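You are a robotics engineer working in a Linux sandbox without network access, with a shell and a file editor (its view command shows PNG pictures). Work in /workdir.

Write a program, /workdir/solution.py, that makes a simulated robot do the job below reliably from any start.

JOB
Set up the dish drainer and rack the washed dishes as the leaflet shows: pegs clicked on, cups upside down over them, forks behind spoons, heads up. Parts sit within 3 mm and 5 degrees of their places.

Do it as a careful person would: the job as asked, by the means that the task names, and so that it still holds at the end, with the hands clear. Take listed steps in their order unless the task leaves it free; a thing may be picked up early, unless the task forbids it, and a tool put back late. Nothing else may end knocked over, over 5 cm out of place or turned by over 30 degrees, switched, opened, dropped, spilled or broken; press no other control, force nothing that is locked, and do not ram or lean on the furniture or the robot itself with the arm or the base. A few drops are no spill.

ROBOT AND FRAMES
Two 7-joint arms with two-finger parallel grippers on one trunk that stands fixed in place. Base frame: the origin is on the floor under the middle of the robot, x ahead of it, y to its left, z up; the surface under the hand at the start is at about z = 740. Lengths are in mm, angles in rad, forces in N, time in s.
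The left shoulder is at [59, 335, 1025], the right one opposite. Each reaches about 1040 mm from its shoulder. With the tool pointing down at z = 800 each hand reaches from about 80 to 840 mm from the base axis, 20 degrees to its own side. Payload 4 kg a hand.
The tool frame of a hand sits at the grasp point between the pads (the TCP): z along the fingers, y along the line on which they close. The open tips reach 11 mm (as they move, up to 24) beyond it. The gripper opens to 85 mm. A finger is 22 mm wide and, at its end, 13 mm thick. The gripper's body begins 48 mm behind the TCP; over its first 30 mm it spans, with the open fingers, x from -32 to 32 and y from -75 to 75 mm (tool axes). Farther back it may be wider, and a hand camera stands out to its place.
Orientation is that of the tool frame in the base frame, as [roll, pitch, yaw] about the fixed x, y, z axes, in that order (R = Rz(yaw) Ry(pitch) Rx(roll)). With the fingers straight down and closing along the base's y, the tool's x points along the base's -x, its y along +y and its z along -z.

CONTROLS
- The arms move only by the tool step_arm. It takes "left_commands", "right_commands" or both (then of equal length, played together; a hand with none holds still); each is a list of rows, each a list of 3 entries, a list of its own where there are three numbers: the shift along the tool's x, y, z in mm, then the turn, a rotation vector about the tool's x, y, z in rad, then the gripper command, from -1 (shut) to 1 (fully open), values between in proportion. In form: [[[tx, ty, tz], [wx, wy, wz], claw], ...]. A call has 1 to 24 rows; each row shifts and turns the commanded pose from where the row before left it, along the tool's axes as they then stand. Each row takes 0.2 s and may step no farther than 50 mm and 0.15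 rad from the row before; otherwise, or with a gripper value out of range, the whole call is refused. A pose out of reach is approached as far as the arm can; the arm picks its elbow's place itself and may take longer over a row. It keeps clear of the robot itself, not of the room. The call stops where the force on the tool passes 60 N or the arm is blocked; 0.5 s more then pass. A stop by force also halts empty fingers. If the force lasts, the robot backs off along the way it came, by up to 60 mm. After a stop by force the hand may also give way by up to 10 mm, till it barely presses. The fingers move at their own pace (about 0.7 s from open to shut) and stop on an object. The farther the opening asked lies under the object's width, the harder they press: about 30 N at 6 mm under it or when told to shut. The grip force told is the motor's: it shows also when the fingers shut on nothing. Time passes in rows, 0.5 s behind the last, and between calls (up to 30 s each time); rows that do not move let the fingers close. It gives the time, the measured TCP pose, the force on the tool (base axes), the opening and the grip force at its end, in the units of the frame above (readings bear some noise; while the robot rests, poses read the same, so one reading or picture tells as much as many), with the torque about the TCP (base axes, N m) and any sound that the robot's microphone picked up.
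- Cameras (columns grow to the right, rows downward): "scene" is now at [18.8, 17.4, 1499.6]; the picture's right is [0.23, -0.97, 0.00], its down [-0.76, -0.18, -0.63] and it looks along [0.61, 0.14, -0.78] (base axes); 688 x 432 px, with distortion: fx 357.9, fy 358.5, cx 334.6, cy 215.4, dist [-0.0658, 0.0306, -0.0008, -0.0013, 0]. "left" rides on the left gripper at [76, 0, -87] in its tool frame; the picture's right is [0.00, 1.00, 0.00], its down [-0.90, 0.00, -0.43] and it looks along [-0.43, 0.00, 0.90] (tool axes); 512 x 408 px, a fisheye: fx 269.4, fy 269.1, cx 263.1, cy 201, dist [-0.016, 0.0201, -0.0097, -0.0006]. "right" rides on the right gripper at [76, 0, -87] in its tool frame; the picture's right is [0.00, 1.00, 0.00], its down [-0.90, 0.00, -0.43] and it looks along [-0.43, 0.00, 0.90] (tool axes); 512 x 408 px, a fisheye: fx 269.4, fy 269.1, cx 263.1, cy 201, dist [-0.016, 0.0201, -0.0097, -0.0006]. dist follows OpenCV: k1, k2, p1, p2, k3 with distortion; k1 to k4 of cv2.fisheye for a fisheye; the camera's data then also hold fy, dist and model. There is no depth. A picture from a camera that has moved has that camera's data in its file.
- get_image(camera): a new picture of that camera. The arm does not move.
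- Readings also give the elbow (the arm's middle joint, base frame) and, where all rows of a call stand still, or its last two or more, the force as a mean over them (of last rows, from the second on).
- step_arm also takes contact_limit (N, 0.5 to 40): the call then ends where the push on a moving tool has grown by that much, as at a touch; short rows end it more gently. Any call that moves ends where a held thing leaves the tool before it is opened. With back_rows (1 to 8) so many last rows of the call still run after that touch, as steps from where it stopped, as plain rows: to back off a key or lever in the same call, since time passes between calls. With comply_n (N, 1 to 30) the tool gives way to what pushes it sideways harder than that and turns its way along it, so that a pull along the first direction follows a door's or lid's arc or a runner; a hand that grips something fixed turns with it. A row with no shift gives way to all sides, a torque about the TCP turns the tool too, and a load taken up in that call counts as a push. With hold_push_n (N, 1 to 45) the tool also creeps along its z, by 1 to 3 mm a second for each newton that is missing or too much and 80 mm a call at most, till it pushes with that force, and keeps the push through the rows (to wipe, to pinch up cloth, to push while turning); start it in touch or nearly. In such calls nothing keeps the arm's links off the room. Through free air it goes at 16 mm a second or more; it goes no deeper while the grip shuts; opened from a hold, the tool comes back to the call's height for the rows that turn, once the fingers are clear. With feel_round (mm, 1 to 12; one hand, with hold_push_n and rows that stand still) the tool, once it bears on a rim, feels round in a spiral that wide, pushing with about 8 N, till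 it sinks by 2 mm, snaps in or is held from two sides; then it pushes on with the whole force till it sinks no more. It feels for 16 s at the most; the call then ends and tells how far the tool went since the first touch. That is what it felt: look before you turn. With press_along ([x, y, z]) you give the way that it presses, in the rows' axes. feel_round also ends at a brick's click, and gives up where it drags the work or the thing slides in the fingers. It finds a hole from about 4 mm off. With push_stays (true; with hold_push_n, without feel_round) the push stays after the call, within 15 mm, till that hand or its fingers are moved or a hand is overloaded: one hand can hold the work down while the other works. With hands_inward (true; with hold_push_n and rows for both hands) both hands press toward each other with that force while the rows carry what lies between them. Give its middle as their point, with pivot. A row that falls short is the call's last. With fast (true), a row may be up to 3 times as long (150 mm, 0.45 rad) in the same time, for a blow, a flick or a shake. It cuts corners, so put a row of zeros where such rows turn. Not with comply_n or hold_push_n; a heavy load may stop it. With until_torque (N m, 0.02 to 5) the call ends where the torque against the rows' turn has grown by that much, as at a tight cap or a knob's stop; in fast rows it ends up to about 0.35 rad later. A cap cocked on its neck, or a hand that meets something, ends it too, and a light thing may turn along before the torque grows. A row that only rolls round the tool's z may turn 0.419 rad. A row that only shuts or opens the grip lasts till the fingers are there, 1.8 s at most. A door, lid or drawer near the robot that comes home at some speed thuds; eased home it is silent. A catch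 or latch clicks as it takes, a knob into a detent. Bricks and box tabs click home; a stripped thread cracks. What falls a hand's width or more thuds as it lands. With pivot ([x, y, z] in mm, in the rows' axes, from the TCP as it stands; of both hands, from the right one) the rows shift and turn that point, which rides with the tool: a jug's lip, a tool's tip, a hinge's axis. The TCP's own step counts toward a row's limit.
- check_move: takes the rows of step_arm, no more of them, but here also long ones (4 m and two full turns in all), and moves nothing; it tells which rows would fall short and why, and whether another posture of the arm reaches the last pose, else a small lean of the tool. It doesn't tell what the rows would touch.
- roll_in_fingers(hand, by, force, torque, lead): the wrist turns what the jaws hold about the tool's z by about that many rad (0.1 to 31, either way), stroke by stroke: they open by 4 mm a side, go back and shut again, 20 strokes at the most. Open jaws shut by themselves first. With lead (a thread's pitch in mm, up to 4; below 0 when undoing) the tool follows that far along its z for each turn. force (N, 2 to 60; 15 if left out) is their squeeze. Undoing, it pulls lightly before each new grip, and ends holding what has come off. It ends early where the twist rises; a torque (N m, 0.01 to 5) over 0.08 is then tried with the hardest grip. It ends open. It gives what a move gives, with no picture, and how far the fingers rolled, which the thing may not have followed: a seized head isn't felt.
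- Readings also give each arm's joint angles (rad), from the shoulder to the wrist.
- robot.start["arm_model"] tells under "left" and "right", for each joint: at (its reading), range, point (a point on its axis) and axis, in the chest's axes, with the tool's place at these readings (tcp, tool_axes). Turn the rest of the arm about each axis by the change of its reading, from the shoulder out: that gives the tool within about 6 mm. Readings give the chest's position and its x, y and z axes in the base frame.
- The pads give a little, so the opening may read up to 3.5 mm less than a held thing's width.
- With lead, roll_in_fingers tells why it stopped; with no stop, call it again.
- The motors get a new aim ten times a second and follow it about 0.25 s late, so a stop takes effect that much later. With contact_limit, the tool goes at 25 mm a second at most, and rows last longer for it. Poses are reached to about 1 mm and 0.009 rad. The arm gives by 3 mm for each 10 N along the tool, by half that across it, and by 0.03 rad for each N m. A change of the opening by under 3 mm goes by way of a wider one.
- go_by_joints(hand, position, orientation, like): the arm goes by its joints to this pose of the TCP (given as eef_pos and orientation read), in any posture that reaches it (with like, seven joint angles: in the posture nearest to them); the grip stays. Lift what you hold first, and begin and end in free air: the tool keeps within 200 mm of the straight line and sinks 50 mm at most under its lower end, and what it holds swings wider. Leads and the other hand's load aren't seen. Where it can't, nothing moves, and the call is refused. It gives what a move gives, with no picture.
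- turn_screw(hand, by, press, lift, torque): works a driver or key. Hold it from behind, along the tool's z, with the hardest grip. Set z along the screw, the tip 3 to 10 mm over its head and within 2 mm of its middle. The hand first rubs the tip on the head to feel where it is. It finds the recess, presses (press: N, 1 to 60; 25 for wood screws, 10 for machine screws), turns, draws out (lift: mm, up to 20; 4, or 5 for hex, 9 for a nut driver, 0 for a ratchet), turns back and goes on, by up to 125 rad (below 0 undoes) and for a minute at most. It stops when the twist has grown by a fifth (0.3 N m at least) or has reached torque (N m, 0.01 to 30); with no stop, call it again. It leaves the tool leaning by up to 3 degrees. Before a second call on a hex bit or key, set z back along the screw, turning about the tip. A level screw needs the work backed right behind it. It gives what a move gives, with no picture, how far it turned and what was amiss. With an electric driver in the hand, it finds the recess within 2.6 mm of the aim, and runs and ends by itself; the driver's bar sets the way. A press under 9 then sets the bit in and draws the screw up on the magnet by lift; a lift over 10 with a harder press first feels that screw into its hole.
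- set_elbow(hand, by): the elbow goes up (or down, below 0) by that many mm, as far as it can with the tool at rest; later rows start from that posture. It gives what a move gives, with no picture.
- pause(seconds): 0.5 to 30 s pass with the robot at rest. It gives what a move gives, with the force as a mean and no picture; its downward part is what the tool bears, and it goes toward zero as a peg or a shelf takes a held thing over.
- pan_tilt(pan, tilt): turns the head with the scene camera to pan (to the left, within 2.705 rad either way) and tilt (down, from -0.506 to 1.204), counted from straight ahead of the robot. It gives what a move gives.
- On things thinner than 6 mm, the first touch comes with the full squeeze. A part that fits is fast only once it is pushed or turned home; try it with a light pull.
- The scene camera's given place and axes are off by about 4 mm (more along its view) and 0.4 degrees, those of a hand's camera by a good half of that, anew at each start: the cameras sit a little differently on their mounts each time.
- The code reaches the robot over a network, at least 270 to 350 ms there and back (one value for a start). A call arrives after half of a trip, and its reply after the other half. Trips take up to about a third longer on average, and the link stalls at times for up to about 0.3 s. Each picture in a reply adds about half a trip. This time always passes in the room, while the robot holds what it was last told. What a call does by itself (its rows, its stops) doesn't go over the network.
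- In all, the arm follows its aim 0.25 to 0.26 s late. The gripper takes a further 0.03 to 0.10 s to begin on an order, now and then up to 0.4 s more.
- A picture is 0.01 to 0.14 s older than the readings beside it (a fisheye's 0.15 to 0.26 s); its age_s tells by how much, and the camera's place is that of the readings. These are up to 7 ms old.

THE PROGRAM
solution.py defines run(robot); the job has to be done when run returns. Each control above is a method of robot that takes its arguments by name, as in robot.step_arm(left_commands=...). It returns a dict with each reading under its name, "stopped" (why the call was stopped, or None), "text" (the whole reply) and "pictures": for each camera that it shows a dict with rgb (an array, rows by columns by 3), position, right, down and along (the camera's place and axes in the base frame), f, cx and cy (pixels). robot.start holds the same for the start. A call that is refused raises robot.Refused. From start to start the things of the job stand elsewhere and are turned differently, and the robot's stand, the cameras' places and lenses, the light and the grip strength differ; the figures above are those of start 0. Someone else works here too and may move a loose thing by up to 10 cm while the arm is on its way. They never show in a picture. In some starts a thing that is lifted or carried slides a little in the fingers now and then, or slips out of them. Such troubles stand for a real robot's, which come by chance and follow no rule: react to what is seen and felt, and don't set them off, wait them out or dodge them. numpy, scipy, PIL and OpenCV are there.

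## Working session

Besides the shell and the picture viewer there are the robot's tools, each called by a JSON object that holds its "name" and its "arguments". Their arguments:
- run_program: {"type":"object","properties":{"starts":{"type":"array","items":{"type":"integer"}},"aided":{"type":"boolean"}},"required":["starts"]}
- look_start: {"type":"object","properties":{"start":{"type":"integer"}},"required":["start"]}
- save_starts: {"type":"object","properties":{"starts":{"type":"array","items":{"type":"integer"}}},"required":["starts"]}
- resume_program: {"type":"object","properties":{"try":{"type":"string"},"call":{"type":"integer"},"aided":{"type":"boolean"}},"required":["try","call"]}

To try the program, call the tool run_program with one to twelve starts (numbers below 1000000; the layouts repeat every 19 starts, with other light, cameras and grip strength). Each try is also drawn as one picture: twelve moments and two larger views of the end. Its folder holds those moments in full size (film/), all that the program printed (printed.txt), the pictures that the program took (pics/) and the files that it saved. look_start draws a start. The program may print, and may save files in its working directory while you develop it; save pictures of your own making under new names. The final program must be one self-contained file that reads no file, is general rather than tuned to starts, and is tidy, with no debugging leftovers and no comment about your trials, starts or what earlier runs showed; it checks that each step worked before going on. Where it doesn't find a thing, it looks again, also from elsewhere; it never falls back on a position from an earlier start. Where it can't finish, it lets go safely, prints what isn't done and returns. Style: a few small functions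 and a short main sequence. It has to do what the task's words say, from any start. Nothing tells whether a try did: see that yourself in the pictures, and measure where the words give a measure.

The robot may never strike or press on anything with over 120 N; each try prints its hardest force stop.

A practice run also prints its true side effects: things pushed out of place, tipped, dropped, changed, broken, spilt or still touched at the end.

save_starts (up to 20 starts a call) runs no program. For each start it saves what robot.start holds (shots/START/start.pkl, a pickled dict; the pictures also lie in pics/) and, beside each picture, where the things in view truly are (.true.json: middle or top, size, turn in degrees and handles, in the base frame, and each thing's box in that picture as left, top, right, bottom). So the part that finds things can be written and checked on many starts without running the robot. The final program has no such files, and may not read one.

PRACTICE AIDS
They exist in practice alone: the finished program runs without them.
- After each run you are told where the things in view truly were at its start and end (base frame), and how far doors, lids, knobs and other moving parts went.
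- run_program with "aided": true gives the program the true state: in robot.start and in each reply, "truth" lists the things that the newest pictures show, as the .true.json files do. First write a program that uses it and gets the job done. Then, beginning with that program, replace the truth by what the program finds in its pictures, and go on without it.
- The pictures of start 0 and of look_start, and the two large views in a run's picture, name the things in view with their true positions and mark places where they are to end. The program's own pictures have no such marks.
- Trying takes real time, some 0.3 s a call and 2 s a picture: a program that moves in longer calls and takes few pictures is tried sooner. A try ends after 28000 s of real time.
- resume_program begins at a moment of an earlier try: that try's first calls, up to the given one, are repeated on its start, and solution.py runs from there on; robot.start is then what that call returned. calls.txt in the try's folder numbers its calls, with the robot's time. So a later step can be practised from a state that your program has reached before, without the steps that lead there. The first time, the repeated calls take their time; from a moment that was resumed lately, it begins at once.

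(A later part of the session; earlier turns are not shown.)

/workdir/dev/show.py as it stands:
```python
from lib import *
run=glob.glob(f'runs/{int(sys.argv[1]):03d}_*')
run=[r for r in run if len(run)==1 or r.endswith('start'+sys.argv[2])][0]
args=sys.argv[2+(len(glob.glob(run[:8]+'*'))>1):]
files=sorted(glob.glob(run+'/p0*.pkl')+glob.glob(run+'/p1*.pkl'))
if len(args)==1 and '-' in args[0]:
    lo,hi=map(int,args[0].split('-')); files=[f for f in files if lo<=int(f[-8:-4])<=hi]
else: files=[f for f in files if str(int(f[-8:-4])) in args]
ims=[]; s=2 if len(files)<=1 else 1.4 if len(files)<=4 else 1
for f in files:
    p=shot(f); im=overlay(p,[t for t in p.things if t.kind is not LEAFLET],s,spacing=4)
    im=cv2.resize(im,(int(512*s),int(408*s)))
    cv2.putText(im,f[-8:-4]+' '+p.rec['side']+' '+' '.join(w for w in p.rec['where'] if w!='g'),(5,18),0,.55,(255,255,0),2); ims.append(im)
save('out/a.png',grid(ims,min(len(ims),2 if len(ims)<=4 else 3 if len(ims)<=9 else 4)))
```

{"name": "run_program", "arguments": {"starts": [3,5,0,7]}}

```text
start 3: the program ran to its end; ended at 720 s after 274 calls; force stops 0; side effects: none; picture: runs/021_start3/film.png
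truly, at the start (base frame, mm): dish drainer middle [592.0, 142.0, 752.0], turned -90.0 degrees; plate rack middle [420.0, 224.0, 778.0], turned -90.0 degrees; small plate middle [445.0, 392.0, 752.0], turned -88.0 degrees; small plate middle [458.0, 577.0, 752.0], turned -50.0 degrees; small plate middle [622.0, 395.0, 752.0], turned -90.0 degrees; small plate middle [736.0, 587.0, 752.0], turned -146.0 degrees; juice cup middle [614.0, -134.0, 776.0], turned -92.0 degrees; juice cup middle [584.0, -218.0, 776.0], turned -86.0 degrees; juice cup middle [583.0, -318.0, 776.0], turned -105.0 degrees; juice cup middle [676.0, -308.0, 776.0], turned -59.0 degrees; cutlery holder middle [789.0, -168.0, 779.0], turned 49.0 degrees; fork middle [465.0, -142.0, 758.0], turned 81.0 degrees; fork middle [444.0, -266.0, 758.0], turned 81.0 degrees; fork middle [437.0, -308.0, 758.0], turned 81.0 degrees; spoon middle [458.0, -184.0, 758.0], turned 81.0 degrees; spoon middle [451.0, -225.0, 758.0], turned 81.0 degrees
truly, at the end (base frame, mm): dish drainer middle [592.0, 142.0, 752.0], turned -90.0 degrees; plate rack middle [639.0, 216.0, 786.0], turned 90.0 degrees; small plate middle [445.0, 392.0, 752.0], turned -88.0 degrees; small plate middle [458.0, 577.0, 752.0], turned -50.0 degrees; small plate middle [622.0, 395.0, 752.0], turned -90.0 degrees; small plate middle [736.0, 587.0, 752.0], turned -146.0 degrees; juice cup middle [614.0, -134.0, 776.0], turned -92.0 degrees; juice cup middle [584.0, -218.0, 776.0], turned -86.0 degrees; juice cup middle [583.0, -318.0, 776.0], turned -105.0 degrees; juice cup middle [676.0, -308.0, 776.0], turned -59.0 degrees; cutlery holder middle [640.0, 56.0, 787.0], turned 90.0 degrees; fork middle [465.0, -142.0, 758.0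], turned 81.0 degrees; fork middle [444.0, -266.0, 758.0], turned 81.0 degrees; fork middle [437.0, -308.0, 758.0], turned 81.0 degrees; spoon middle [458.0, -184.0, 758.0], turned 81.0 degrees; spoon middle [451.0, -225.0, 758.0], turned 81.0 degrees
ce. fit ((0.87), (1.0))
[258 678s] !! Trying again: no way to get a peg to its place. fit ((0.87), (1.0))
[262 689s] !! Trying again: no way to get a peg to its place. fit ((0.87), (1.0))
[266 699s] !! Trying again: no way to get a peg to its place. fit ((0.87), (1.0))
[270 709s] !! Trying again: no way to get a peg to its place. fit ((0.87), (1.0))
[274 719s] !! Trying again: no way to get a peg to its place. fit ((0.87), (1.0))
[274 719s] Traceback (most recent call last):
  File "solution.py", line 1595, in run
    if n < _COUNT and step.kind.name not in _SKIP: fill(sc, step, place); n += 1
                                                   ~~~~^^^^^^^^^^^^^^^^^
  File "solution.py", line 1556, in g
    r = f(*a, **k)
  File "solution.py", line 1477, in fill
    raise Trouble(f'a {step.kind.name} could not be put in its place')
<run_path>.Trouble: a peg could not be put in its place

start 5: the program ran to its end; ended at 846 s after 344 calls; force stops 0; side effects: dr fork1 is still touched; picture: runs/021_start5/film.png
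truly, at the start (base frame, mm): dish drainer middle [539.0, 124.0, 752.0], turned -90.0 degrees; plate rack middle [354.0, 265.0, 778.0], turned -91.0 degrees; small plate middle [390.0, 429.0, 752.0], turned 80.0 degrees; small plate middle [368.0, 614.0, 752.0], turned 166.0 degrees; small plate middle [658.0, 391.0, 752.0], turned -73.0 degrees; small plate middle [568.0, 591.0, 752.0], turned -72.0 degrees; juice cup middle [533.0, -109.0, 776.0], turned -81.0 degrees; juice cup middle [539.0, -198.0, 776.0], turned -99.0 degrees; juice cup middle [531.0, -285.0, 776.0], turned -73.0 degrees; juice cup middle [693.0, -302.0, 776.0], turned -91.0 degrees; cutlery holder middle [683.0, -191.0, 779.0], turned 129.0 degrees; fork middle [397.0, -124.0, 758.0], turned 88.0 degrees; fork middle [392.0, -249.0, 758.0], turned 88.0 degrees; fork middle [391.0, -291.0, 758.0], turned 88.0 degrees; spoon middle [396.0, -166.0, 758.0], turned 88.0 degrees; spoon middle [394.0, -208.0, 758.0], turned 88.0 degrees
truly, at the end (base frame, mm): dish drainer middle [539.0, 123.0, 752.0], turned -90.0 degrees; plate rack middle [588.0, 197.0, 786.0], turned 89.0 degrees; small plate middle [589.0, 246.0, 820.0], turned -179.0 degrees; small plate middle [588.0, 214.0, 820.0], turned -3.0 degrees; small plate middle [587.0, 150.0, 821.0], turned -34.0 degrees; small plate middle [588.0, 182.0, 820.0], turned -168.0 degrees; juice cup middle [533.0, -109.0, 776.0], turned -81.0 degrees; juice cup middle [539.0, -198.0, 776.0], turned -99.0 degrees; juice cup middle [531.0, -285.0, 776.0], turned -73.0 degrees; juice cup middle [693.0, -302.0, 776.0], turned -91.0 degrees; cutlery holder middle [587.0, 37.0, 787.0], turned 90.0 degrees; fork middle [545.0, 194.0, 975.0], turned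 111.0 degrees; fork middle [392.0, -249.0, 758.0], turned 88.0 degrees; fork middle [391.0, -291.0, 758.0], turned 88.0 degrees; spoon middle [396.0, -166.0, 758.0], turned 88.0 degrees; spoon middle [394.0, -207.0, 758.0], turned 88.0 degrees
4s] !! Trying again: there is no room to set the fork down. fit ((0.69), (0.71))
[330 837s] !! Trying again: there is no room to set the fork down. fit ((0.69), (0.71))
[332 840s] !! Trying again: there is no room to set the fork down. fit ((0.69), (0.71))
[334 843s] !! Trying again: there is no room to set the fork down. fit ((0.69), (0.71))
[336 846s] !! Trying again: there is no room to set the fork down. fit ((0.69), (0.71))
[336 846s] Traceback (most recent call last):
  File "solution.py", line 1595, in run
    if n < _COUNT and step.kind.name not in _SKIP: fill(sc, step, place); n += 1
                                                   ~~~~^^^^^^^^^^^^^^^^^
  File "solution.py", line 1556, in g
    r = f(*a, **k)
  File "solution.py", line 1477, in fill
    raise Trouble(f'a {step.kind.name} could not be put in its place')
<run_path>.Trouble: a fork could not be put in its place

start 0: the program ran to its end; ended at 955 s after 401 calls; force stops 0; side effects: dr fork2 is still touched; picture: runs/021_start0/film.png
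truly, at the start (base frame, mm): dish drainer middle [737.0, 195.0, 752.0], turned -90.0 degrees; plate rack middle [544.0, 286.0, 778.0], turned -75.0 degrees; small plate middle [543.0, 449.0, 752.0], turned -88.0 degrees; small plate middle [561.0, 647.0, 752.0], turned 21.0 degrees; small plate middle [722.0, 445.0, 752.0], turned -90.0 degrees; small plate middle [850.0, 643.0, 752.0], turned 45.0 degrees; juice cup middle [714.0, -70.0, 776.0], turned -116.0 degrees; juice cup middle [684.0, -173.0, 776.0], turned -93.0 degrees; juice cup middle [672.0, -304.0, 776.0], turned -102.0 degrees; juice cup middle [772.0, -247.0, 776.0], turned -79.0 degrees; cutlery holder middle [830.0, -114.0, 779.0], turned 60.0 degrees; fork middle [557.0, -58.0, 758.0], turned 85.0 degrees; fork middle [547.0, -183.0, 758.0], turned 85.0 degrees; fork middle [543.0, -225.0, 758.0], turned 85.0 degrees; spoon middle [554.0, -100.0, 758.0], turned 85.0 degrees; spoon middle [550.0, -141.0, 758.0], turned 85.0 degrees
truly, at the end (base frame, mm): dish drainer middle [707.0, 212.0, 752.0], turned -85.0 degrees; plate rack middle [749.0, 289.0, 786.0], turned -85.0 degrees; small plate middle [748.0, 306.0, 820.0], turned -178.0 degrees; small plate middle [754.0, 243.0, 820.0], turned -174.0 degrees; small plate middle [745.0, 338.0, 820.0], turned -171.0 degrees; small plate middle [751.0, 275.0, 820.0], turned -3.0 degrees; juice cup middle [714.0, -70.0, 776.0], turned -116.0 degrees; juice cup middle [684.0, -173.0, 776.0], turned -93.0 degrees; juice cup middle [672.0, -304.0, 776.0], turned -102.0 degrees; juice cup middle [772.0, -247.0, 776.0], turned -79.0 degrees; cutlery holder middle [762.0, 131.0, 787.0], turned 95.0 degrees; fork middle [557.0, -58.0, 758.0],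 turned 85.0 degrees; fork middle [765.0, 221.0, 1034.0], turned 127.0 degrees; fork middle [543.0, -225.0, 758.0], turned 85.0 degrees; spoon middle [554.0, -100.0, 758.0], turned 85.0 degrees; spoon middle [550.0, -141.0, 758.0], turned 85.0 degrees
2s] !! Trying again: there is no room to set the fork down. fit ((0.83), (0.67))
[392 946s] !! Trying again: there is no room to set the fork down. fit ((0.83), (0.67))
[394 948s] !! Trying again: there is no room to set the fork down. fit ((0.83), (0.67))
[396 952s] !! Trying again: there is no room to set the fork down. fit ((0.83), (0.67))
[398 954s] !! Trying again: there is no room to set the fork down. fit ((0.83), (0.67))
[398 954s] Traceback (most recent call last):
  File "solution.py", line 1595, in run
    if n < _COUNT and step.kind.name not in _SKIP: fill(sc, step, place); n += 1
                                                   ~~~~^^^^^^^^^^^^^^^^^
  File "solution.py", line 1556, in g
    r = f(*a, **k)
  File "solution.py", line 1477, in fill
    raise Trouble(f'a {step.kind.name} could not be put in its place')
<run_path>.Trouble: a fork could not be put in its place

start 7: the program ran to its end; ended at 1914 s after 356 calls; force stops 0; side effects: none; picture: runs/021_start7/film.png
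truly, at the start (base frame, mm): dish drainer middle [491.0, 30.0, 752.0], turned -92.0 degrees; plate rack middle [307.0, 118.0, 778.0], turned -91.0 degrees; small plate middle [321.0, 290.0, 752.0], turned -95.0 degrees; small plate middle [329.0, 464.0, 752.0], turned -97.0 degrees; small plate middle [521.0, 309.0, 752.0], turned -152.0 degrees; small plate middle [562.0, 527.0, 752.0], turned 13.0 degrees; juice cup middle [490.0, -196.0, 776.0], turned -80.0 degrees; juice cup middle [483.0, -302.0, 776.0], turned -100.0 degrees; juice cup middle [486.0, -427.0, 776.0], turned -91.0 degrees; juice cup middle [646.0, -324.0, 776.0], turned -97.0 degrees; cutlery holder middle [627.0, -216.0, 779.0], turned 59.0 degrees; fork middle [328.0, -246.0, 758.0], turned 93.0 degrees; fork middle [335.0, -371.0, 758.0], turned 93.0 degrees; fork middle [337.0, -413.0, 758.0], turned 93.0 degrees; spoon middle [330.0, -287.0, 758.0], turned 93.0 degrees; spoon middle [332.0, -329.0, 758.0], turned 93.0 degrees
truly, at the end (base frame, mm): dish drainer middle [493.0, 61.0, 752.0], turned -91.0 degrees; plate rack middle [401.0, 136.0, 797.0], turned -91.0 degrees; small plate middle [321.0, 290.0, 752.0], turned -95.0 degrees; small plate middle [329.0, 464.0, 752.0], turned -97.0 degrees; small plate middle [521.0, 309.0, 752.0], turned -152.0 degrees; small plate middle [562.0, 527.0, 752.0], turned 13.0 degrees; juice cup middle [490.0, -196.0, 776.0], turned -80.0 degrees; juice cup middle [483.0, -302.0, 776.0], turned -100.0 degrees; juice cup middle [486.0, -427.0, 776.0], turned -91.0 degrees; juice cup middle [646.0, -324.0, 776.0], turned -97.0 degrees; cutlery holder middle [627.0, -216.0, 779.0], turned 59.0 degrees; fork middle [328.0, -246.0, 758.0],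 turned 93.0 degrees; fork middle [335.0, -371.0, 758.0], turned 93.0 degrees; fork middle [337.0, -413.0, 758.0], turned 93.0 degrees; spoon middle [330.0, -287.0, 758.0], turned 93.0 degrees; spoon middle [332.0, -329.0, 758.0], turned 93.0 degrees
(1.0))
[188 959s] !! Trying again: there is no plate rack to be seen. fit ((0.87), (1.0))
[230 1212s] !! Trying again: there is no plate rack to be seen. fit ((0.91), (1.0))
[272 1438s] !! Trying again: there is no plate rack to be seen. fit ((0.88), (1.0))
[314 1688s] !! Trying again: there is no plate rack to be seen. fit ((0.88), (1.0))
[356 1914s] !! Trying again: there is no plate rack to be seen. fit ((0.88), (1.0))
[356 1914s] Traceback (most recent call last):
  File "solution.py", line 1595, in run
    if n < _COUNT and step.kind.name not in _SKIP: fill(sc, step, place); n += 1
                                                   ~~~~^^^^^^^^^^^^^^^^^
  File "solution.py", line 1556, in g
    r = f(*a, **k)
  File "solution.py", line 1477, in fill
    raise Trouble(f'a {step.kind.name} could not be put in its place')
<run_path>.Trouble: a plate rack could not be put in its place
```

```bash
cd /workdir; for d in $(ls -d runs/* | tail -4); do echo == $d; grep -v "review\|checkpoint" $d/log.txt | cut -c1-150 | grep -v "load \[\|closed" | head -120; done | head -150
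```

```text
== runs/021_start0
[22 88s] calib 78 0.25 [ 0.6 -2.7  0.5] [(0.5), (0.3)] [ 7.7 -0.7  3.5 -0.  -0.3 -0.3] tray [736.5 194.2] -0.37
[24 92s]   host [-0.3 -0.1 -0.   0.   0.   0. ] match 0.91 view 1.00 now [736.5 194.2] -0.37 1s
[35 138s] survey 22 72s
[35 138s] PLAN plate rack@[496. 297. 778.] left grasp 0 cost 0.6  None 1s
[52 182s]   host [-0.1 -0.   0.  -0.  -0.   0. ] match 0.93 view 0.60 now [736.4 194.2] -0.37 1s
[58 194s]   seat True calls 4 to [-1.1 -0.1  0. ] 0.3deg F [0.4 0.3 0.6]
[61 196s]   host [-0.1  0.   0.  -0.   0.   0. ] match 0.91 view 0.79 now [736.3 194.2] -0.37 1s
[61 196s]   place [-0.8 -0.3  0.   0.  -0.  -0.1] match 0.95 view 0.89 dr [-0.1  0.1  0.1]
[61 196s] PLAN cutlery holder@[ 829. -115.  779.] left grasp 7 cost 3.5  None 1s
[78 226s]   host [ 0.  0.  0.  0.  0. -0.] match 0.87 view 0.56 now [736.3 194.2] -0.37 1s
[82 235s]   seat True calls 2 to [ 0.2 -0.8 -0.6] 0.3deg F [-0.7  1.2  0. ]
[85 238s]   host [ 0.1 -0.   0.   0.  -0.  -0. ] match 0.89 view 0.74 now [736.4 194.2] -0.37 1s
[85 238s]   place [ 0.3 -0.7 -0.  -0.  -0.   0.1] match 0.89 view 0.78 dr [-0.   0.1 -0.6]
[85 238s] PLAN peg@[531. 171. 768.] left grasp 0 cost 0.3  None 9s
[100 268s]   host [ 0. -0.  0.  0. -0. -0.] match 0.75 view 0.57 now [736.5 194.2] -0.38 1s
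[102 272s]   host [ 0.  -0.1  0.   0.  -0.  -0. ] match 0.79 view 0.55 now [736.5 194.1] -0.38 1s
[107 291s]    ~ step_arm {'hold_push_n': 20, 'feel_round': 4, 'press_along': ([-0.1, -0. ,  1. ])} ft hand): it sank and bears again, or is held from 
[107 291s]   seat False calls 3 to [-3.6 -3.6 -2.8] 1.9deg F [-1.   0.4 -0.1]
[111 296s]   host [ 6.6  1.5 -0.  -0.  -0.  -0.3] match 0.45 view 0.54 now [736.5 194.1] -0.38 1s
[111 296s] !! Trying again: the drainer is not where it was. fit ((0.45), (0.54))
[111 296s] CLEAR [('peg', 14.9, ([675.4, 318.2, 829.1])), (None, 85.3, ([ 199.9, -560.6, 1080.3]))]
[126 329s]   host [-29.4  17.9  -0.    0.    0.    5.6] match 0.88 view 0.99 now [707.2 212.2] 5.17 1s
[128 337s] survey 22 11s
[128 337s] PLAN peg@[525.  54. 768.] left grasp 0 cost 0.4  None 9s
[143 371s]   host [-0.2  0.1  0.  -0.   0.  -0.5] match 0.86 view 0.36 now [707.  212.2] 4.68 1s
[145 375s]   host [ 0.5  0.2  0.  -0.  -0.   0.2] match 0.85 view 0.50 now [707.5 212.4] 4.83 2s
[152 396s]    ~ step_arm {'hold_push_n': 20, 'feel_round': 4, 'press_along': ([-0.1,  0. ,  1. ])} ft hand): it sank and bears again, or is held from 
[152 396s]   seat True calls 5 to [-6.4 -0.3 -2.3] 1.6deg F [-0.9 -0.8 -0.2]
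[155 400s]   host [-0. -0.  0.  0. -0. -0.] match 0.86 view 0.54 now [707.5 212.4] 4.83 1s
[158 408s]   host [ 0.   0.1 -0.   0.  -0.   0. ] match 0.90 view 0.98 now [707.5 212.5] 4.83 1s
[158 408s]   place [-0. -0. -0. -0. -0. -0.] match 0.49 view 0.96 dr [-6.  -0.8 -2.3]
[158 408s] PLAN peg@[556.   6. 768.] left grasp 0 cost 0.6  None 7s
[173 441s]   host [-0. -0.  0.  0. -0. -0.] match 0.70 view 0.53 now [707.5 212.4] 4.82 5s
[175 447s]   host [-0. -0. -0. -0. -0.  0.] match 0.68 view 0.55 now [707.4 212.4] 4.82 3s
[181 468s]    ~ step_arm {'hold_push_n': 20, 'feel_round': 4, 'press_along': ([-0.2, -0. ,  1. ])} ft hand): it sank and bears again, or is held from 
[181 468s]   seat True calls 4 to [-5.8 -4.1 -1.7] 0.7deg F [-1.2  1.2  0.3]
[184 471s]   host [-0.  0. -0. -0. -0.  0.] match 0.71 view 0.57 now [707.4 212.4] 4.82 3s
[184 471s]   place [-0. -0.  0.  0. -0.  0.] match 0.74 view 1.00 dr [-5.5 -4.1 -1.7]
[184 471s] PLAN peg@[587.  91. 768.] left grasp 0 cost 1.3  None 12s
[199 506s]   host [-0.7  1.1 -0.   0.  -0.  -0.2] match 0.68 view 0.45 now [706.6 213.5] 4.65 2s
[206 527s]    ~ step_arm {'hold_push_n': 20, 'feel_round': 4, 'press_along': ([ 0.1, -0. ,  1. ])} ft hand): it sank and bears again, or is held from 
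[206 527s]   seat True calls 5 to [-0.3 -1.2 -0. ] 0.6deg F [-0.2 -1.9  0.3]
[209 530s]   host [ 0. -0. -0.  0.  0.  0.] match 0.72 view 0.53 now [706.6 213.5] 4.65 3s
[209 530s]   place [-0.3 -1.6  0.  -0.  -0.  -0. ] match 0.90 view 1.00 dr [-0.2  0.3 -0. ]
[209 530s] PLAN peg@[569. 320. 768.] left grasp 0 cost 1.6  None 4s
[227 565s]   host [-0.1  0.1  0.  -0.  -0.  -0. ] match 0.64 view 0.47 now [706.5 213.6] 4.64 3s
[234 585s]    ~ step_arm {'hold_push_n': 20, 'feel_round': 4, 'press_along': ([0., 0., 1.])} ft hand): it sank and bears again, or is held from two si
[234 585s]   seat True calls 5 to [ 0.1 -1.2  0.8] 0.7deg F [-0.4 -0.1 -0.6]
[237 588s]   host [-0.  0. -0.  0. -0. -0.] match 0.74 view 0.54 now [706.5 213.6] 4.64 2s
[237 588s]   place [-0.8 -1.1 -0.   0.  -0.   0. ] match 0.86 view 1.00 dr [ 0.9 -0.3  0.8]
[237 588s] PLAN plate@[722. 446. 751.] left grasp 1 cost 2.8  None 2s
[254 626s]   host [ 0.  -0.1  0.   0.   0.  -0. ] match 0.86 view 0.49 now [706.6 213.5] 4.63 2s
[256 630s]   host [ 0.1 -0.1 -0.   0.   0.  -0. ] match 0.83 view 0.49 now [706.7 213.5] 4.63 1s
[262 644s]   seat True calls 2 to [-0.4  1.4 -5.6] 0.5deg F [-0.8 -0.5 -0.1]
[265 647s]   host [ 0.3 -1.2 -0.  -0.  -0.  -0.5] match 0.81 view 0.42 now [707.  212.3] 4.09 2s
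[265 647s]   place [-1.2  1.4  0.  -0.8  0.   0. ] match 0.78 view 0.90 dr [ 0.1  1.7 -5.6]
[265 647s] PLAN plate@[542. 449. 751.] left grasp 0 cost 3.2  None 4s
[281 684s]   host [ 0.1  0.1  0.  -0.   0.   0. ] match 0.75 view 0.50 now [707.1 212.3] 4.1 1s
[289 700s]   seat True calls 4 to [-0.3 -0.1  2. ] 0.3deg F [-1.   0.2  1. ]
[292 703s]   host [ 0.1 -0.   0.  -0.  -0.   0. ] match 0.63 view 0.56 now [707.1 212.3] 4.1 2s
[292 703s]   place [ 1.4  0.8 -0.  -1.4  0.   0. ] match 0.86 view 0.81 dr [-1.4 -1.2  1.8]
[292 703s] PLAN plate@[561. 647. 751.] left grasp 0 cost 3.3  None 1s
[306 737s]    ~ step_arm {} stopped in row 5 (left hand): the held thing left the tool [] (([-136.6,  289. ,   25.7]), ([-0.5,  0.5, -0.4]))
[306 737s]    STOP left at [578.  572.6 909.3] rel [-0.9  2.2 -1.6  0.3  0.   0. ] F [-0.5  0.5 -0.4] open 0.0
[306 737s] !! Trying again: the left hand was stopped on its way. fit ((0.54), (0.65))
[306 737s] CLEAR [('plate', 0.0, ([578. , 572.6, 909.3])), (None, 85.3, ([ 200.2, -560.5, 1080.2]))]
[311 748s]   host [ 0.3 -0.2  0.  -0.  -0.   0.1] match 0.84 view 0.89 now [707.1 212.3] 4.1 1s
[313 757s] survey 22 10s
[313 757s] PLAN plate@[851. 644. 751.] left grasp 0 cost 3.4  None 2s
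[330 796s]   host [ 0.1 -0.   0.  -0.   0.   0. ] match 0.71 view 0.49 now [707.2 212.3] 4.1 2s
[336 810s]   seat True calls 2 to [ 0.1 -0.4  5.6] 0.1deg F [-0.9 -0.2 -0.5]
[339 813s]   host [ 0.1 -0.   0.  -0.   0.   0. ] match 0.60 view 0.57 now [707.3 212.3] 4.1 3s
[339 813s]   place [ 2.1  1.1 -0.  -2.3 -0.  -0. ] match 0.90 view 0.80 dr [-2.  -1.5  5.2]
[339 813s] PLAN plate@[565. 604. 751.] left grasp 0 cost 3.3  None 2s
[356 860s]   host [ 0. -0.  0.  0.  0.  0.] match 0.66 view 0.40 now [707.3 212.3] 4.11 2s
[358 864s]   host [ 0. -0.  0. -0.  0.  0.] match 0.64 view 0.46 now [707.4 212.3] 4.11 3s
[365 881s]   seat True calls 3 to [-0.6 -0.3  3. ] 0.1deg F [0.1 0.2 0.6]
[368 884s]   host [ 0.5  1.4 -0.   0.   0.   0.3] match 0.76 view 0.54 now [707.7 213.7] 4.37 3s
[368 884s]   place [ 1.4 -0.5 -0.  -0.8  0.   0. ] match 0.85 view 0.81 dr [-2.5 -1.4  2.8]
[368 884s] PLAN fork@[ 548. -183.  758.] right grasp 2 cost 4.0  None 1s
[384 932s] !! Trying again: the right arm finds no way. fit ((0.83), (0.67))
[384 932s] CLEAR [(None, 12.0, ([ 199.8,  559.7, 1080.1])), ('fork', 11.9, ([ 756.9,  201.1, 1049.9]))]
[386 936s] !! Trying again: there is no room to set the fork down. fit ((0.83), (0.67))
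[386 936s] CLEAR [(None, 12.0, ([ 199.9,  559.9, 1080.1])), ('fork', 11.9, ([ 756.8,  201.2, 1050.2]))]
[388 939s] !! Trying again: there is no room to set the fork down. fit ((0.83), (0.67))
[388 939s] CLEAR [(None, 12.0, ([ 199.9,  559.9, 1080.1])), ('fork', 11.9, ([ 756.8,  201.3, 1050.2]))]
[390 942s] !! Trying again: there is no room to set the fork down. fit ((0.83), (0.67))
[390 942s] CLEAR [(None, 12.0, ([ 199.9,  559.9, 1080.1])), ('fork', 11.9, ([ 756.8,  201.3, 1050.2]))]
[392 946s] !! Trying again: there is no room to set the fork down. fit ((0.83), (0.67))
[392 946s] CLEAR [(None, 12.0, ([ 199.9,  559.9, 1080.1])), ('fork', 11.9, ([ 756.8,  201.2, 1050.2]))]
[394 948s] !! Trying again: there is no room to set the fork down. fit ((0.83), (0.67))
[394 948s] CLEAR [(None, 12.0, ([ 199.9,  559.9, 1080.1])), ('fork', 11.9, ([ 756.8,  201.3, 1050.2]))]
[396 952s] !! Trying again: there is no room to set the fork down. fit ((0.83), (0.67))
[396 952s] CLEAR [(None, 12.0, ([ 199.9,  559.9, 1080.1])), ('fork', 11.9, ([ 756.8,  201.2, 1050.2]))]
[398 954s] !! Trying again: there is no room to set the fork down. fit ((0.83), (0.67))
[398 954s] Traceback (most recent call last):
  File "solution.py", line 1595, in run
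    if n < _COUNT and step.kind.name not in _SKIP: fill(sc, step, place); n += 1
                                                   ~~~~^^^^^^^^^^^^^^^^^
  File "solution.py", line 1556, in g
    r = f(*a, **k)
  File "solution.py", line 1477, in fill
    raise Trouble(f'a {step.kind.name} could not be put in its place')
<run_path>.Trouble: a fork could not be put in its place

== runs/021_start3
[27 98s] calib 98 0.24 [-5.7 -0.9  0.4] [(0.2), (0.3)] [ 4.   4.  -0.4 -0.  -0.2 -0.3] tray [591.7 141.7] -0.15
[29 104s]   host [-0.  -0.1  0.   0.  -0.  -0. ] match 0.94 view 1.00 now [591.7 141.7] -0.15 2s
[47 170s]   host [ 0.5 -0.6  0.   0.   0.  -0. ] match 0.92 view 0.98 now [591.7 141.7] -0.15 1s
[49 179s] survey 22 94s
[49 179s] PLAN plate rack@[420. 223. 778.] left grasp 0 cost 1.0  None 1s
[54 200s] !! Trying again: things have changed round the plate rack. fit ((0.92), (0.98))
[54 200s] CLEAR [(None, 82.3, ([460.6, 221.7, 844.1])), (None, 85.1, ([ 200.3, -559.7, 1080.3]))]
[61 220s]   host [-0.2 -0.1  0.   0.  -0.   0. ] match 0.93 view 1.00 now [591.7 141.7] -0.15 2s
[63 229s] survey 22 14s
[63 229s] PLAN plate rack@[378. 224. 778.] left grasp 0 cost 1.0  None 1s
[80 274s]   host [-0.1  0.1  0.   0.   0.   0. ] match 0.79 view 0.64 now [591.6 141.7] -0.15 1s
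[86 285s]   seat True calls 4 to [-0.9  0.1  0.3] 0.4deg F [1.7 0.2 0. ]
[89 288s]   host [-0.   0.1  0.   0.   0.   0. ] match 0.72 view 0.79 now [591.6 141.8] -0.14 1s
[89 288s]   place [-0.7  0.2 -0.  -0.  -0.   0.1] match 0.88 view 0.89 dr [-0.1 -0.1  0.4]
[89 288s] PLAN cutlery holder@[ 789. -168.  779.] right grasp 3 cost 0.9  None 1s
[106 325s]   host [ 1.  -0.5  0.   0.   0.   0. ] match 0.72 view 0.40 now [592.6 141.3] -0.12 1s
[110 334s]   seat True calls 2 to [ 0.2 -0.2  0.1] 0.1deg F [ 0.7 -0.1 -1.2]
[113 337s]   host [-0.1  0.   0.  -0.   0.   0. ] match 0.76 view 0.39 now [592.5 141.3] -0.12 1s
[113 337s]   place [ 0.  0. -0. -0.  0. -0.] match 0.75 view 1.00 dr [ 0.2 -0.3  0.1]
[113 337s] PLAN peg@[411. 111. 768.] left grasp 0 cost 0.5  None 11s
[130 380s]   host [-1.1  0.6  0.   0.  -0.  -0.2] match 0.77 view 0.38 now [591.4 141.9] -0.32 2s
[137 398s]    ~ step_arm {'hold_push_n': 20, 'feel_round': 4, 'press_along': ([0.1, 0. , 1. ])} ft hand): it sank and bears again, or is held from two
[137 398s]   seat True calls 5 to [-0.8  1.1 -1.4] 0.4deg F [-1.   0.6 -1.3]
[140 401s]   host [ 0.  0.  0.  0. -0.  0.] match 0.78 view 0.41 now [591.4 142. ] -0.32 2s
[140 401s]   place [-0. -0.  0.  0. -0. -0.] match 0.87 view 1.00 dr [-0.9  1.1 -1.4]
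[140 401s] PLAN peg@[446.  63. 768.] left grasp 0 cost 0.5  None 7s
[155 434s]   host [-0.1  0.   0.   0.   0.   0. ] match 0.60 view 0.41 now [591.4 142. ] -0.31 2s
[161 453s]    ~ step_arm {'hold_push_n': 20, 'feel_round': 4, 'press_along': ([-0., -0.,  1.])} ft hand): it sank and bears again, or is held from two
[161 453s]   seat True calls 4 to [-0.8 -1.2 -0.8] 2.2deg F [ 0.3 -0.5 -1.4]
[164 456s]   host [-0.  -0.1  0.   0.   0.   0. ] match 0.63 view 0.44 now [591.3 141.9] -0.3 3s
[164 456s]   place [-0.9 -0.9  0.   0.  -0.  -0. ] match 0.74 view 1.00 dr [ 0.6  0.3 -0.8]
[164 456s] PLAN peg@[451. -17. 768.] left grasp 0 cost 0.8  None 6s
[180 489s]   host [ 0. -0.  0.  0.  0.  0.] match 0.56 view 0.42 now [591.3 141.9] -0.29 2s
[182 495s]   host [0.7 0.2 0.  0.  0.  0.3] match 0.68 view 0.58 now [592.  142.1] -0.02 3s
[184 500s]   host [-0. -0.  0.  0.  0. -0.] match 0.53 view 0.43 now [592.  142.1] -0.02 4s
[186 507s]   host [-0.1  0.   0.   0.   0.  -0. ] match 0.69 view 0.59 now [591.9 142.1] -0.03 3s
[188 513s]   host [-0. -0.  0.  0.  0. -0.] match 0.53 view 0.43 now [591.9 142.1] -0.03 3s
[190 519s]   host [ 0. -0.  0.  0.  0. -0.] match 0.65 view 0.59 now [591.9 142. ] -0.03 3s
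[190 519s] !! Trying again: the peg does not go into its place. fit ((0.65), (0.59))
[190 519s] CLEAR [('peg', 14.8, ([531.6, 102.6, 829.9])), (None, 68.7, ([ 200.1, -560.1, 1079.8]))]
[205 552s]   host [ 0.2 -0.1  0.  -0.  -0.   0. ] match 0.87 view 1.00 now [591.9 142. ] -0.03 1s
[207 560s] survey 22 12s
[207 560s] PLAN peg@[571. 521. 768.] left grasp 0 cost 0.3  None 4s
```

```bash
cd /workdir; sed -n '/PLAN peg/,/PLAN plate@/p' runs/021_start0/log.txt | cut -c1-130 | grep -v "host\|checkp"; echo; sed -n '/PLAN peg@.451/,$p' runs/021_start3/log.txt | cut -c1-150 | grep -v "host\|checkp" | head -42
```

```text
[85 238s] PLAN peg@[531. 171. 768.] left grasp 0 cost 0.3  None 9s
[89 251s]   review peg:1.1 peg:3.1 peg:- peg:3.1
[91 254s]   review peg:0.2 peg:0.3 peg:- peg:0.4
[94 259s]   closed 14.8 of 14.5 slide [ 0.2  0.  -0.4  0.  -0.1 -0. ] F [0.  0.2 0.4]
[96 260s]   load [-2.4  0.1  0.9 -0.   2.7 -0. ] match 0.98 view 0.29 open 14.8
[100 268s]   load [ -3.1   0.    2.5   0.  -10.6  -0. ] match 0.97 view 0.20 open 14.9
[102 272s]   load [ 0.  0. -0.  0.  0. -0.] match 0.95 view 0.20 open 14.9
[107 291s]    ~ step_arm {'hold_push_n': 20, 'feel_round': 4, 'press_along': ([-0.1, -0. ,  1. ])} ft hand): it sank and bears aga
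[107 291s]   seat False calls 3 to [-3.6 -3.6 -2.8] 1.9deg F [-1.   0.4 -0.1]
[111 296s]   load [ 7.2 -0.   6.9  0.  -9.9  0. ] match 0.64 view 0.20 open 14.9
[111 296s] !! Trying again: the drainer is not where it was. fit ((0.45), (0.54))
[111 296s] CLEAR [('peg', 14.9, ([675.4, 318.2, 829.1])), (None, 85.3, ([ 199.9, -560.6, 1080.3]))]
[117 309s]   load [0.  0.  0.  0.  0.2 0. ] match 0.81 view 0.21 open 14.9
[119 311s]   load [ 0.  -0.  -0.   0.   0.1  0. ] match 0.80 view 0.20 open 14.9
[126 329s]   review plate:- plate:- plate:- plate:- cup:- cup:- cup:- cup:- fork:- fork:- spoon:- spoon:- fork:- spoon:- peg:- peg
[128 337s]   review plate:1.7 plate:1.5 plate:0.9 plate:- cup:- fork:- spoon:- peg:- peg:2.9 peg:- peg:-
[128 337s] survey 22 11s
[128 337s] PLAN peg@[525.  54. 768.] left grasp 0 cost 0.4  None 9s
[131 351s]   review peg:1.5 peg:1.3 peg:1.7 fork:1.1 spoon:1.4
[133 354s]   review peg:0.3 peg:0.0 peg:0.1 fork:0.1 spoon:0.2
[136 361s]   closed 14.2 of 14.5 slide [-0.3  0.   0.6  0.   0.  -0. ] F [ 0.1 -0.6  1. ]
[138 362s]   load [-4.   0.1  2.5 -0.   4.  -0. ] match 0.99 view 0.28 open 14.2
[143 371s]   load [ -0.5   0.    0.9  -0.  -12.   -0. ] match 0.97 view 0.18 open 14.2
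[145 375s]   load [ 0.  0.  0. -0.  0. -0.] match 0.98 view 0.18 open 14.2
[152 396s]    ~ step_arm {'hold_push_n': 20, 'feel_round': 4, 'press_along': ([-0.1,  0. ,  1. ])} ft hand): it sank and bears aga
[152 396s]   seat True calls 5 to [-6.4 -0.3 -2.3] 1.6deg F [-0.9 -0.8 -0.2]
[158 408s]   place [-0. -0. -0. -0. -0. -0.] match 0.49 view 0.96 dr [-6.  -0.8 -2.3]
[158 408s] PLAN peg@[556.   6. 768.] left grasp 0 cost 0.6  None 7s
[161 422s]   review peg:0.0 fork:0.4 peg:0.0 spoon:- spoon:-
[163 425s]   review peg:0.4 fork:0.7 peg:0.3 spoon:- spoon:-
[167 432s]   closed 14.7 of 14.5 slide [-0.3  0.  -0.1  0.   0.   0. ] F [ 0.6 -0.1 -0.2]
[169 434s]   load [-0.2  0.1 -1.   0.   1.6 -0. ] match 0.96 view 0.31 open 14.7
[173 441s]   load [ -2.8   0.1   1.7   0.  -10.7  -0. ] match 0.96 view 0.20 open 14.7
[175 447s]   load [ 0.  0.  0.  0.  0. -0.] match 0.91 view 0.20 open 14.7
[181 468s]    ~ step_arm {'hold_push_n': 20, 'feel_round': 4, 'press_along': ([-0.2, -0. ,  1. ])} ft hand): it sank and bears aga
[181 468s]   seat True calls 4 to [-5.8 -4.1 -1.7] 0.7deg F [-1.2  1.2  0.3]
[184 471s]   place [-0. -0.  0.  0. -0.  0.] match 0.74 view 1.00 dr [-5.5 -4.1 -1.7]
[184 471s] PLAN peg@[587.  91. 768.] left grasp 0 cost 1.3  None 12s
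[189 490s]   review peg:0.7 fork:1.4
[191 494s]   review peg:0.1 fork:0.3
[195 501s]   closed 14.8 of 14.5 slide [ 0.5  0.   0.3 -0.  -0.1  0. ] F [-0.4 -0.5  0.9]
[197 502s]   load [-1.6  0.1  0.4 -0.   2.8 -0. ] match 0.99 view 0.32 open 14.8
[199 506s]   load [-0.  0. -0. -0. -0.  0.] match 0.94 view 0.32 open 14.8
[206 527s]    ~ step_arm {'hold_push_n': 20, 'feel_round': 4, 'press_along': ([ 0.1, -0. ,  1. ])} ft hand): it sank and bears aga
[206 527s]   seat True calls 5 to [-0.3 -1.2 -0. ] 0.6deg F [-0.2 -1.9  0.3]
[209 530s]   place [-0.3 -1.6  0.  -0.  -0.  -0. ] match 0.90 view 1.00 dr [-0.2  0.3 -0. ]
[209 530s] PLAN peg@[569. 320. 768.] left grasp 0 cost 1.6  None 4s
[214 544s]   review peg:2.2 plate:0.2
[216 548s]   review peg:0.0 plate:0.3
[221 556s]   closed 14.5 of 14.5 slide [-0.4  0.   0.  -0.   0.3  0. ] F [-0.8 -0.5 -0.1]
[223 557s]   load [-0.1  0.1 -1.  -0.   1.3  0. ] match 0.95 view 0.29 open 14.5
[227 565s]   load [-0.  0. -0. -0. -0.  0.] match 0.90 view 0.29 open 14.5
[234 585s]    ~ step_arm {'hold_push_n': 20, 'feel_round': 4, 'press_along': ([0., 0., 1.])} ft hand): it sank and bears again, or
[234 585s]   seat True calls 5 to [ 0.1 -1.2  0.8] 0.7deg F [-0.4 -0.1 -0.6]
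[237 588s]   place [-0.8 -1.1 -0.   0.  -0.   0. ] match 0.86 view 1.00 dr [ 0.9 -0.3  0.8]
[237 588s] PLAN plate@[722. 446. 751.] left grasp 1 cost 2.8  None 2s

[164 456s] PLAN peg@[451. -17. 768.] left grasp 0 cost 0.8  None 6s
[168 470s]   review peg:0.7 peg:- spoon:1.0! fork:0.5!
[170 473s]   review peg:0.4 peg:- fork:0.7 spoon:0.8
[174 481s]   closed 14.8 of 14.5 slide [ 0.5  0.  -0.8  0.  -0.2 -0. ] F [ 0.7 -0.6 -0.4]
[176 482s]   load [-3.4 -0.   2.3 -0.   4.   0. ] match 0.90 view 0.32 open 14.8
[180 489s]   load [ -2.8  -0.    2.1  -0.  -11.5   0. ] match 0.81 view 0.20 open 14.8
[182 495s]   load [ 1.9 -0.  -2.5 -0.  12.   0. ] match 0.93 view 0.32 open 14.8
[184 500s]   load [ -2.7  -0.    2.3   0.  -11.7   0. ] match 0.82 view 0.21 open 14.8
[186 507s]   load [ 1.9 -0.  -2.6 -0.  12.   0. ] match 0.95 view 0.33 open 14.8
[188 513s]   load [ -2.7  -0.    2.4  -0.  -11.8   0. ] match 0.81 view 0.20 open 14.8
[190 519s]   load [ 1.8  0.  -2.6 -0.  11.9 -0. ] match 0.96 view 0.34 open 14.8
[190 519s] !! Trying again: the peg does not go into its place. fit ((0.65), (0.59))
[190 519s] CLEAR [('peg', 14.8, ([531.6, 102.6, 829.9])), (None, 68.7, ([ 200.1, -560.1, 1079.8]))]
[196 533s]   load [-0.  0. -0.  0. -0. -0.] match 0.98 view 0.32 open 14.8
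[198 536s]   load [-0.   0.  -0.  -0.  -0.1 -0. ] match 0.97 view 0.32 open 14.8
[205 552s]   review plate:- plate:- plate:- plate:- cup:- cup:- cup:- fork:- spoon:- spoon:- fork:- fork:- spoon:- peg:0.8 peg:- cup:-
[207 560s]   review plate:- plate:- plate:0.5 plate:0.5 peg:1.0
[207 560s] survey 22 12s
[207 560s] PLAN peg@[571. 521. 768.] left grasp 0 cost 0.3  None 4s
[210 568s]   review peg:1.0 plate:- plate:0.7
[212 571s]   review peg:0.9 plate:- plate:0.7
[215 576s]   closed 14.7 of 14.5 slide [ 0.4  0.   0.  -0.   0.1  0. ] F [ 0.4  0.2 -0.9]
[217 578s]   load [-1.9 -0.   0.6  0.   2.3 -0. ] match 0.95 view 0.32 open 14.7
[221 587s]   load [-0. -0.  0.  0. -0.  0.] match 0.82 view 0.32 open 14.7
[226 605s]    ~ step_arm {'hold_push_n': 20, 'feel_round': 4, 'press_along': ([0., 0., 1.])} ft hand): it sank and bears again, or is held from two si
[226 605s]   seat True calls 3 to [ 1.  -0.1  0.1] 0.5deg F [-1.8 -0.5 -0.7]
[232 617s]   place [ 0.  0.  0. -0.  0.  0.] match 0.64 view 1.00 dr [ 0.8 -0.2  0.1]
[232 617s] PLAN peg@[382.  24. 768.] left grasp 0 cost 1.1  None 4s
[235 628s]   review peg:1.0
[237 630s]   review peg:0.2
[241 637s]   closed 15.1 of 14.5 slide [-0.3  0.   0.   0.  -0.1 -0. ] F [-0.3  0.1 -0.8]
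[243 638s]   load [-3.6 -0.   1.9 -0.   4.   0. ] match 0.91 view 0.32 open 15.1
[245 646s]    ~ go_by_joints {} stopped (left hand): the held thing left the tool ['heard: thud']
[245 646s] !! Trying again: the left arm was stopped: stopped (left hand): the held thing left the tool; the commanded pose is now the measured one. f
[245 646s] CLEAR [('peg', 0.0, ([432.6,  19.1, 888.3])), (None, 68.7, ([ 200., -560., 1080.]))]
[250 657s]   review plate:- plate:- plate:- plate:- cup:- cup:- cup:- fork:- spoon:- spoon:- fork:- fork:- spoon:- cup:-
[250 657s] survey 22 6s
[250 657s] !! Trying again: no way to get a peg to its place. fit ((0.87), (1.0))
[250 657s] CLEAR [(None, 0.0, ([ 200.1,  559.8, 1079.9])), (None, 68.7, ([ 200., -560., 1080.]))]
[254 667s]   review plate:- plate:- plate:- plate:- cup:- cup:- cup:- fork:- spoon:- spoon:- fork:- fork:- spoon:- cup:- peg:-
[254 667s] survey 22 6s
[254 667s] !! Trying again: no way to get a peg to its place. fit ((0.87), (1.0))
```

```bash
cd /workdir; python dev/show.py 21 0 96 100 102 111 139 143 145 155 158 169 173 175; ls runs/021_start0/p0* | sed 's/.*p0//; s/.pkl//' | tr '\n' ' '
```

```text
004 006 008 010 012 014 017 019 021 024 026 028 030 033 035 040 042 048 052 061 065 067 074 078 085 089 091 096 100 102 111 117 119 126 128 131 133 138 143 145 155 158 161 163 169 173 175 184 189 191 197 199 209 214 216 223 227 237 242 244 250 254 256 265 269 271 276 281 292 297 299 305 311 313 316 318 326 330 339 344 346 352 356 358 368 373 375 382 
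```

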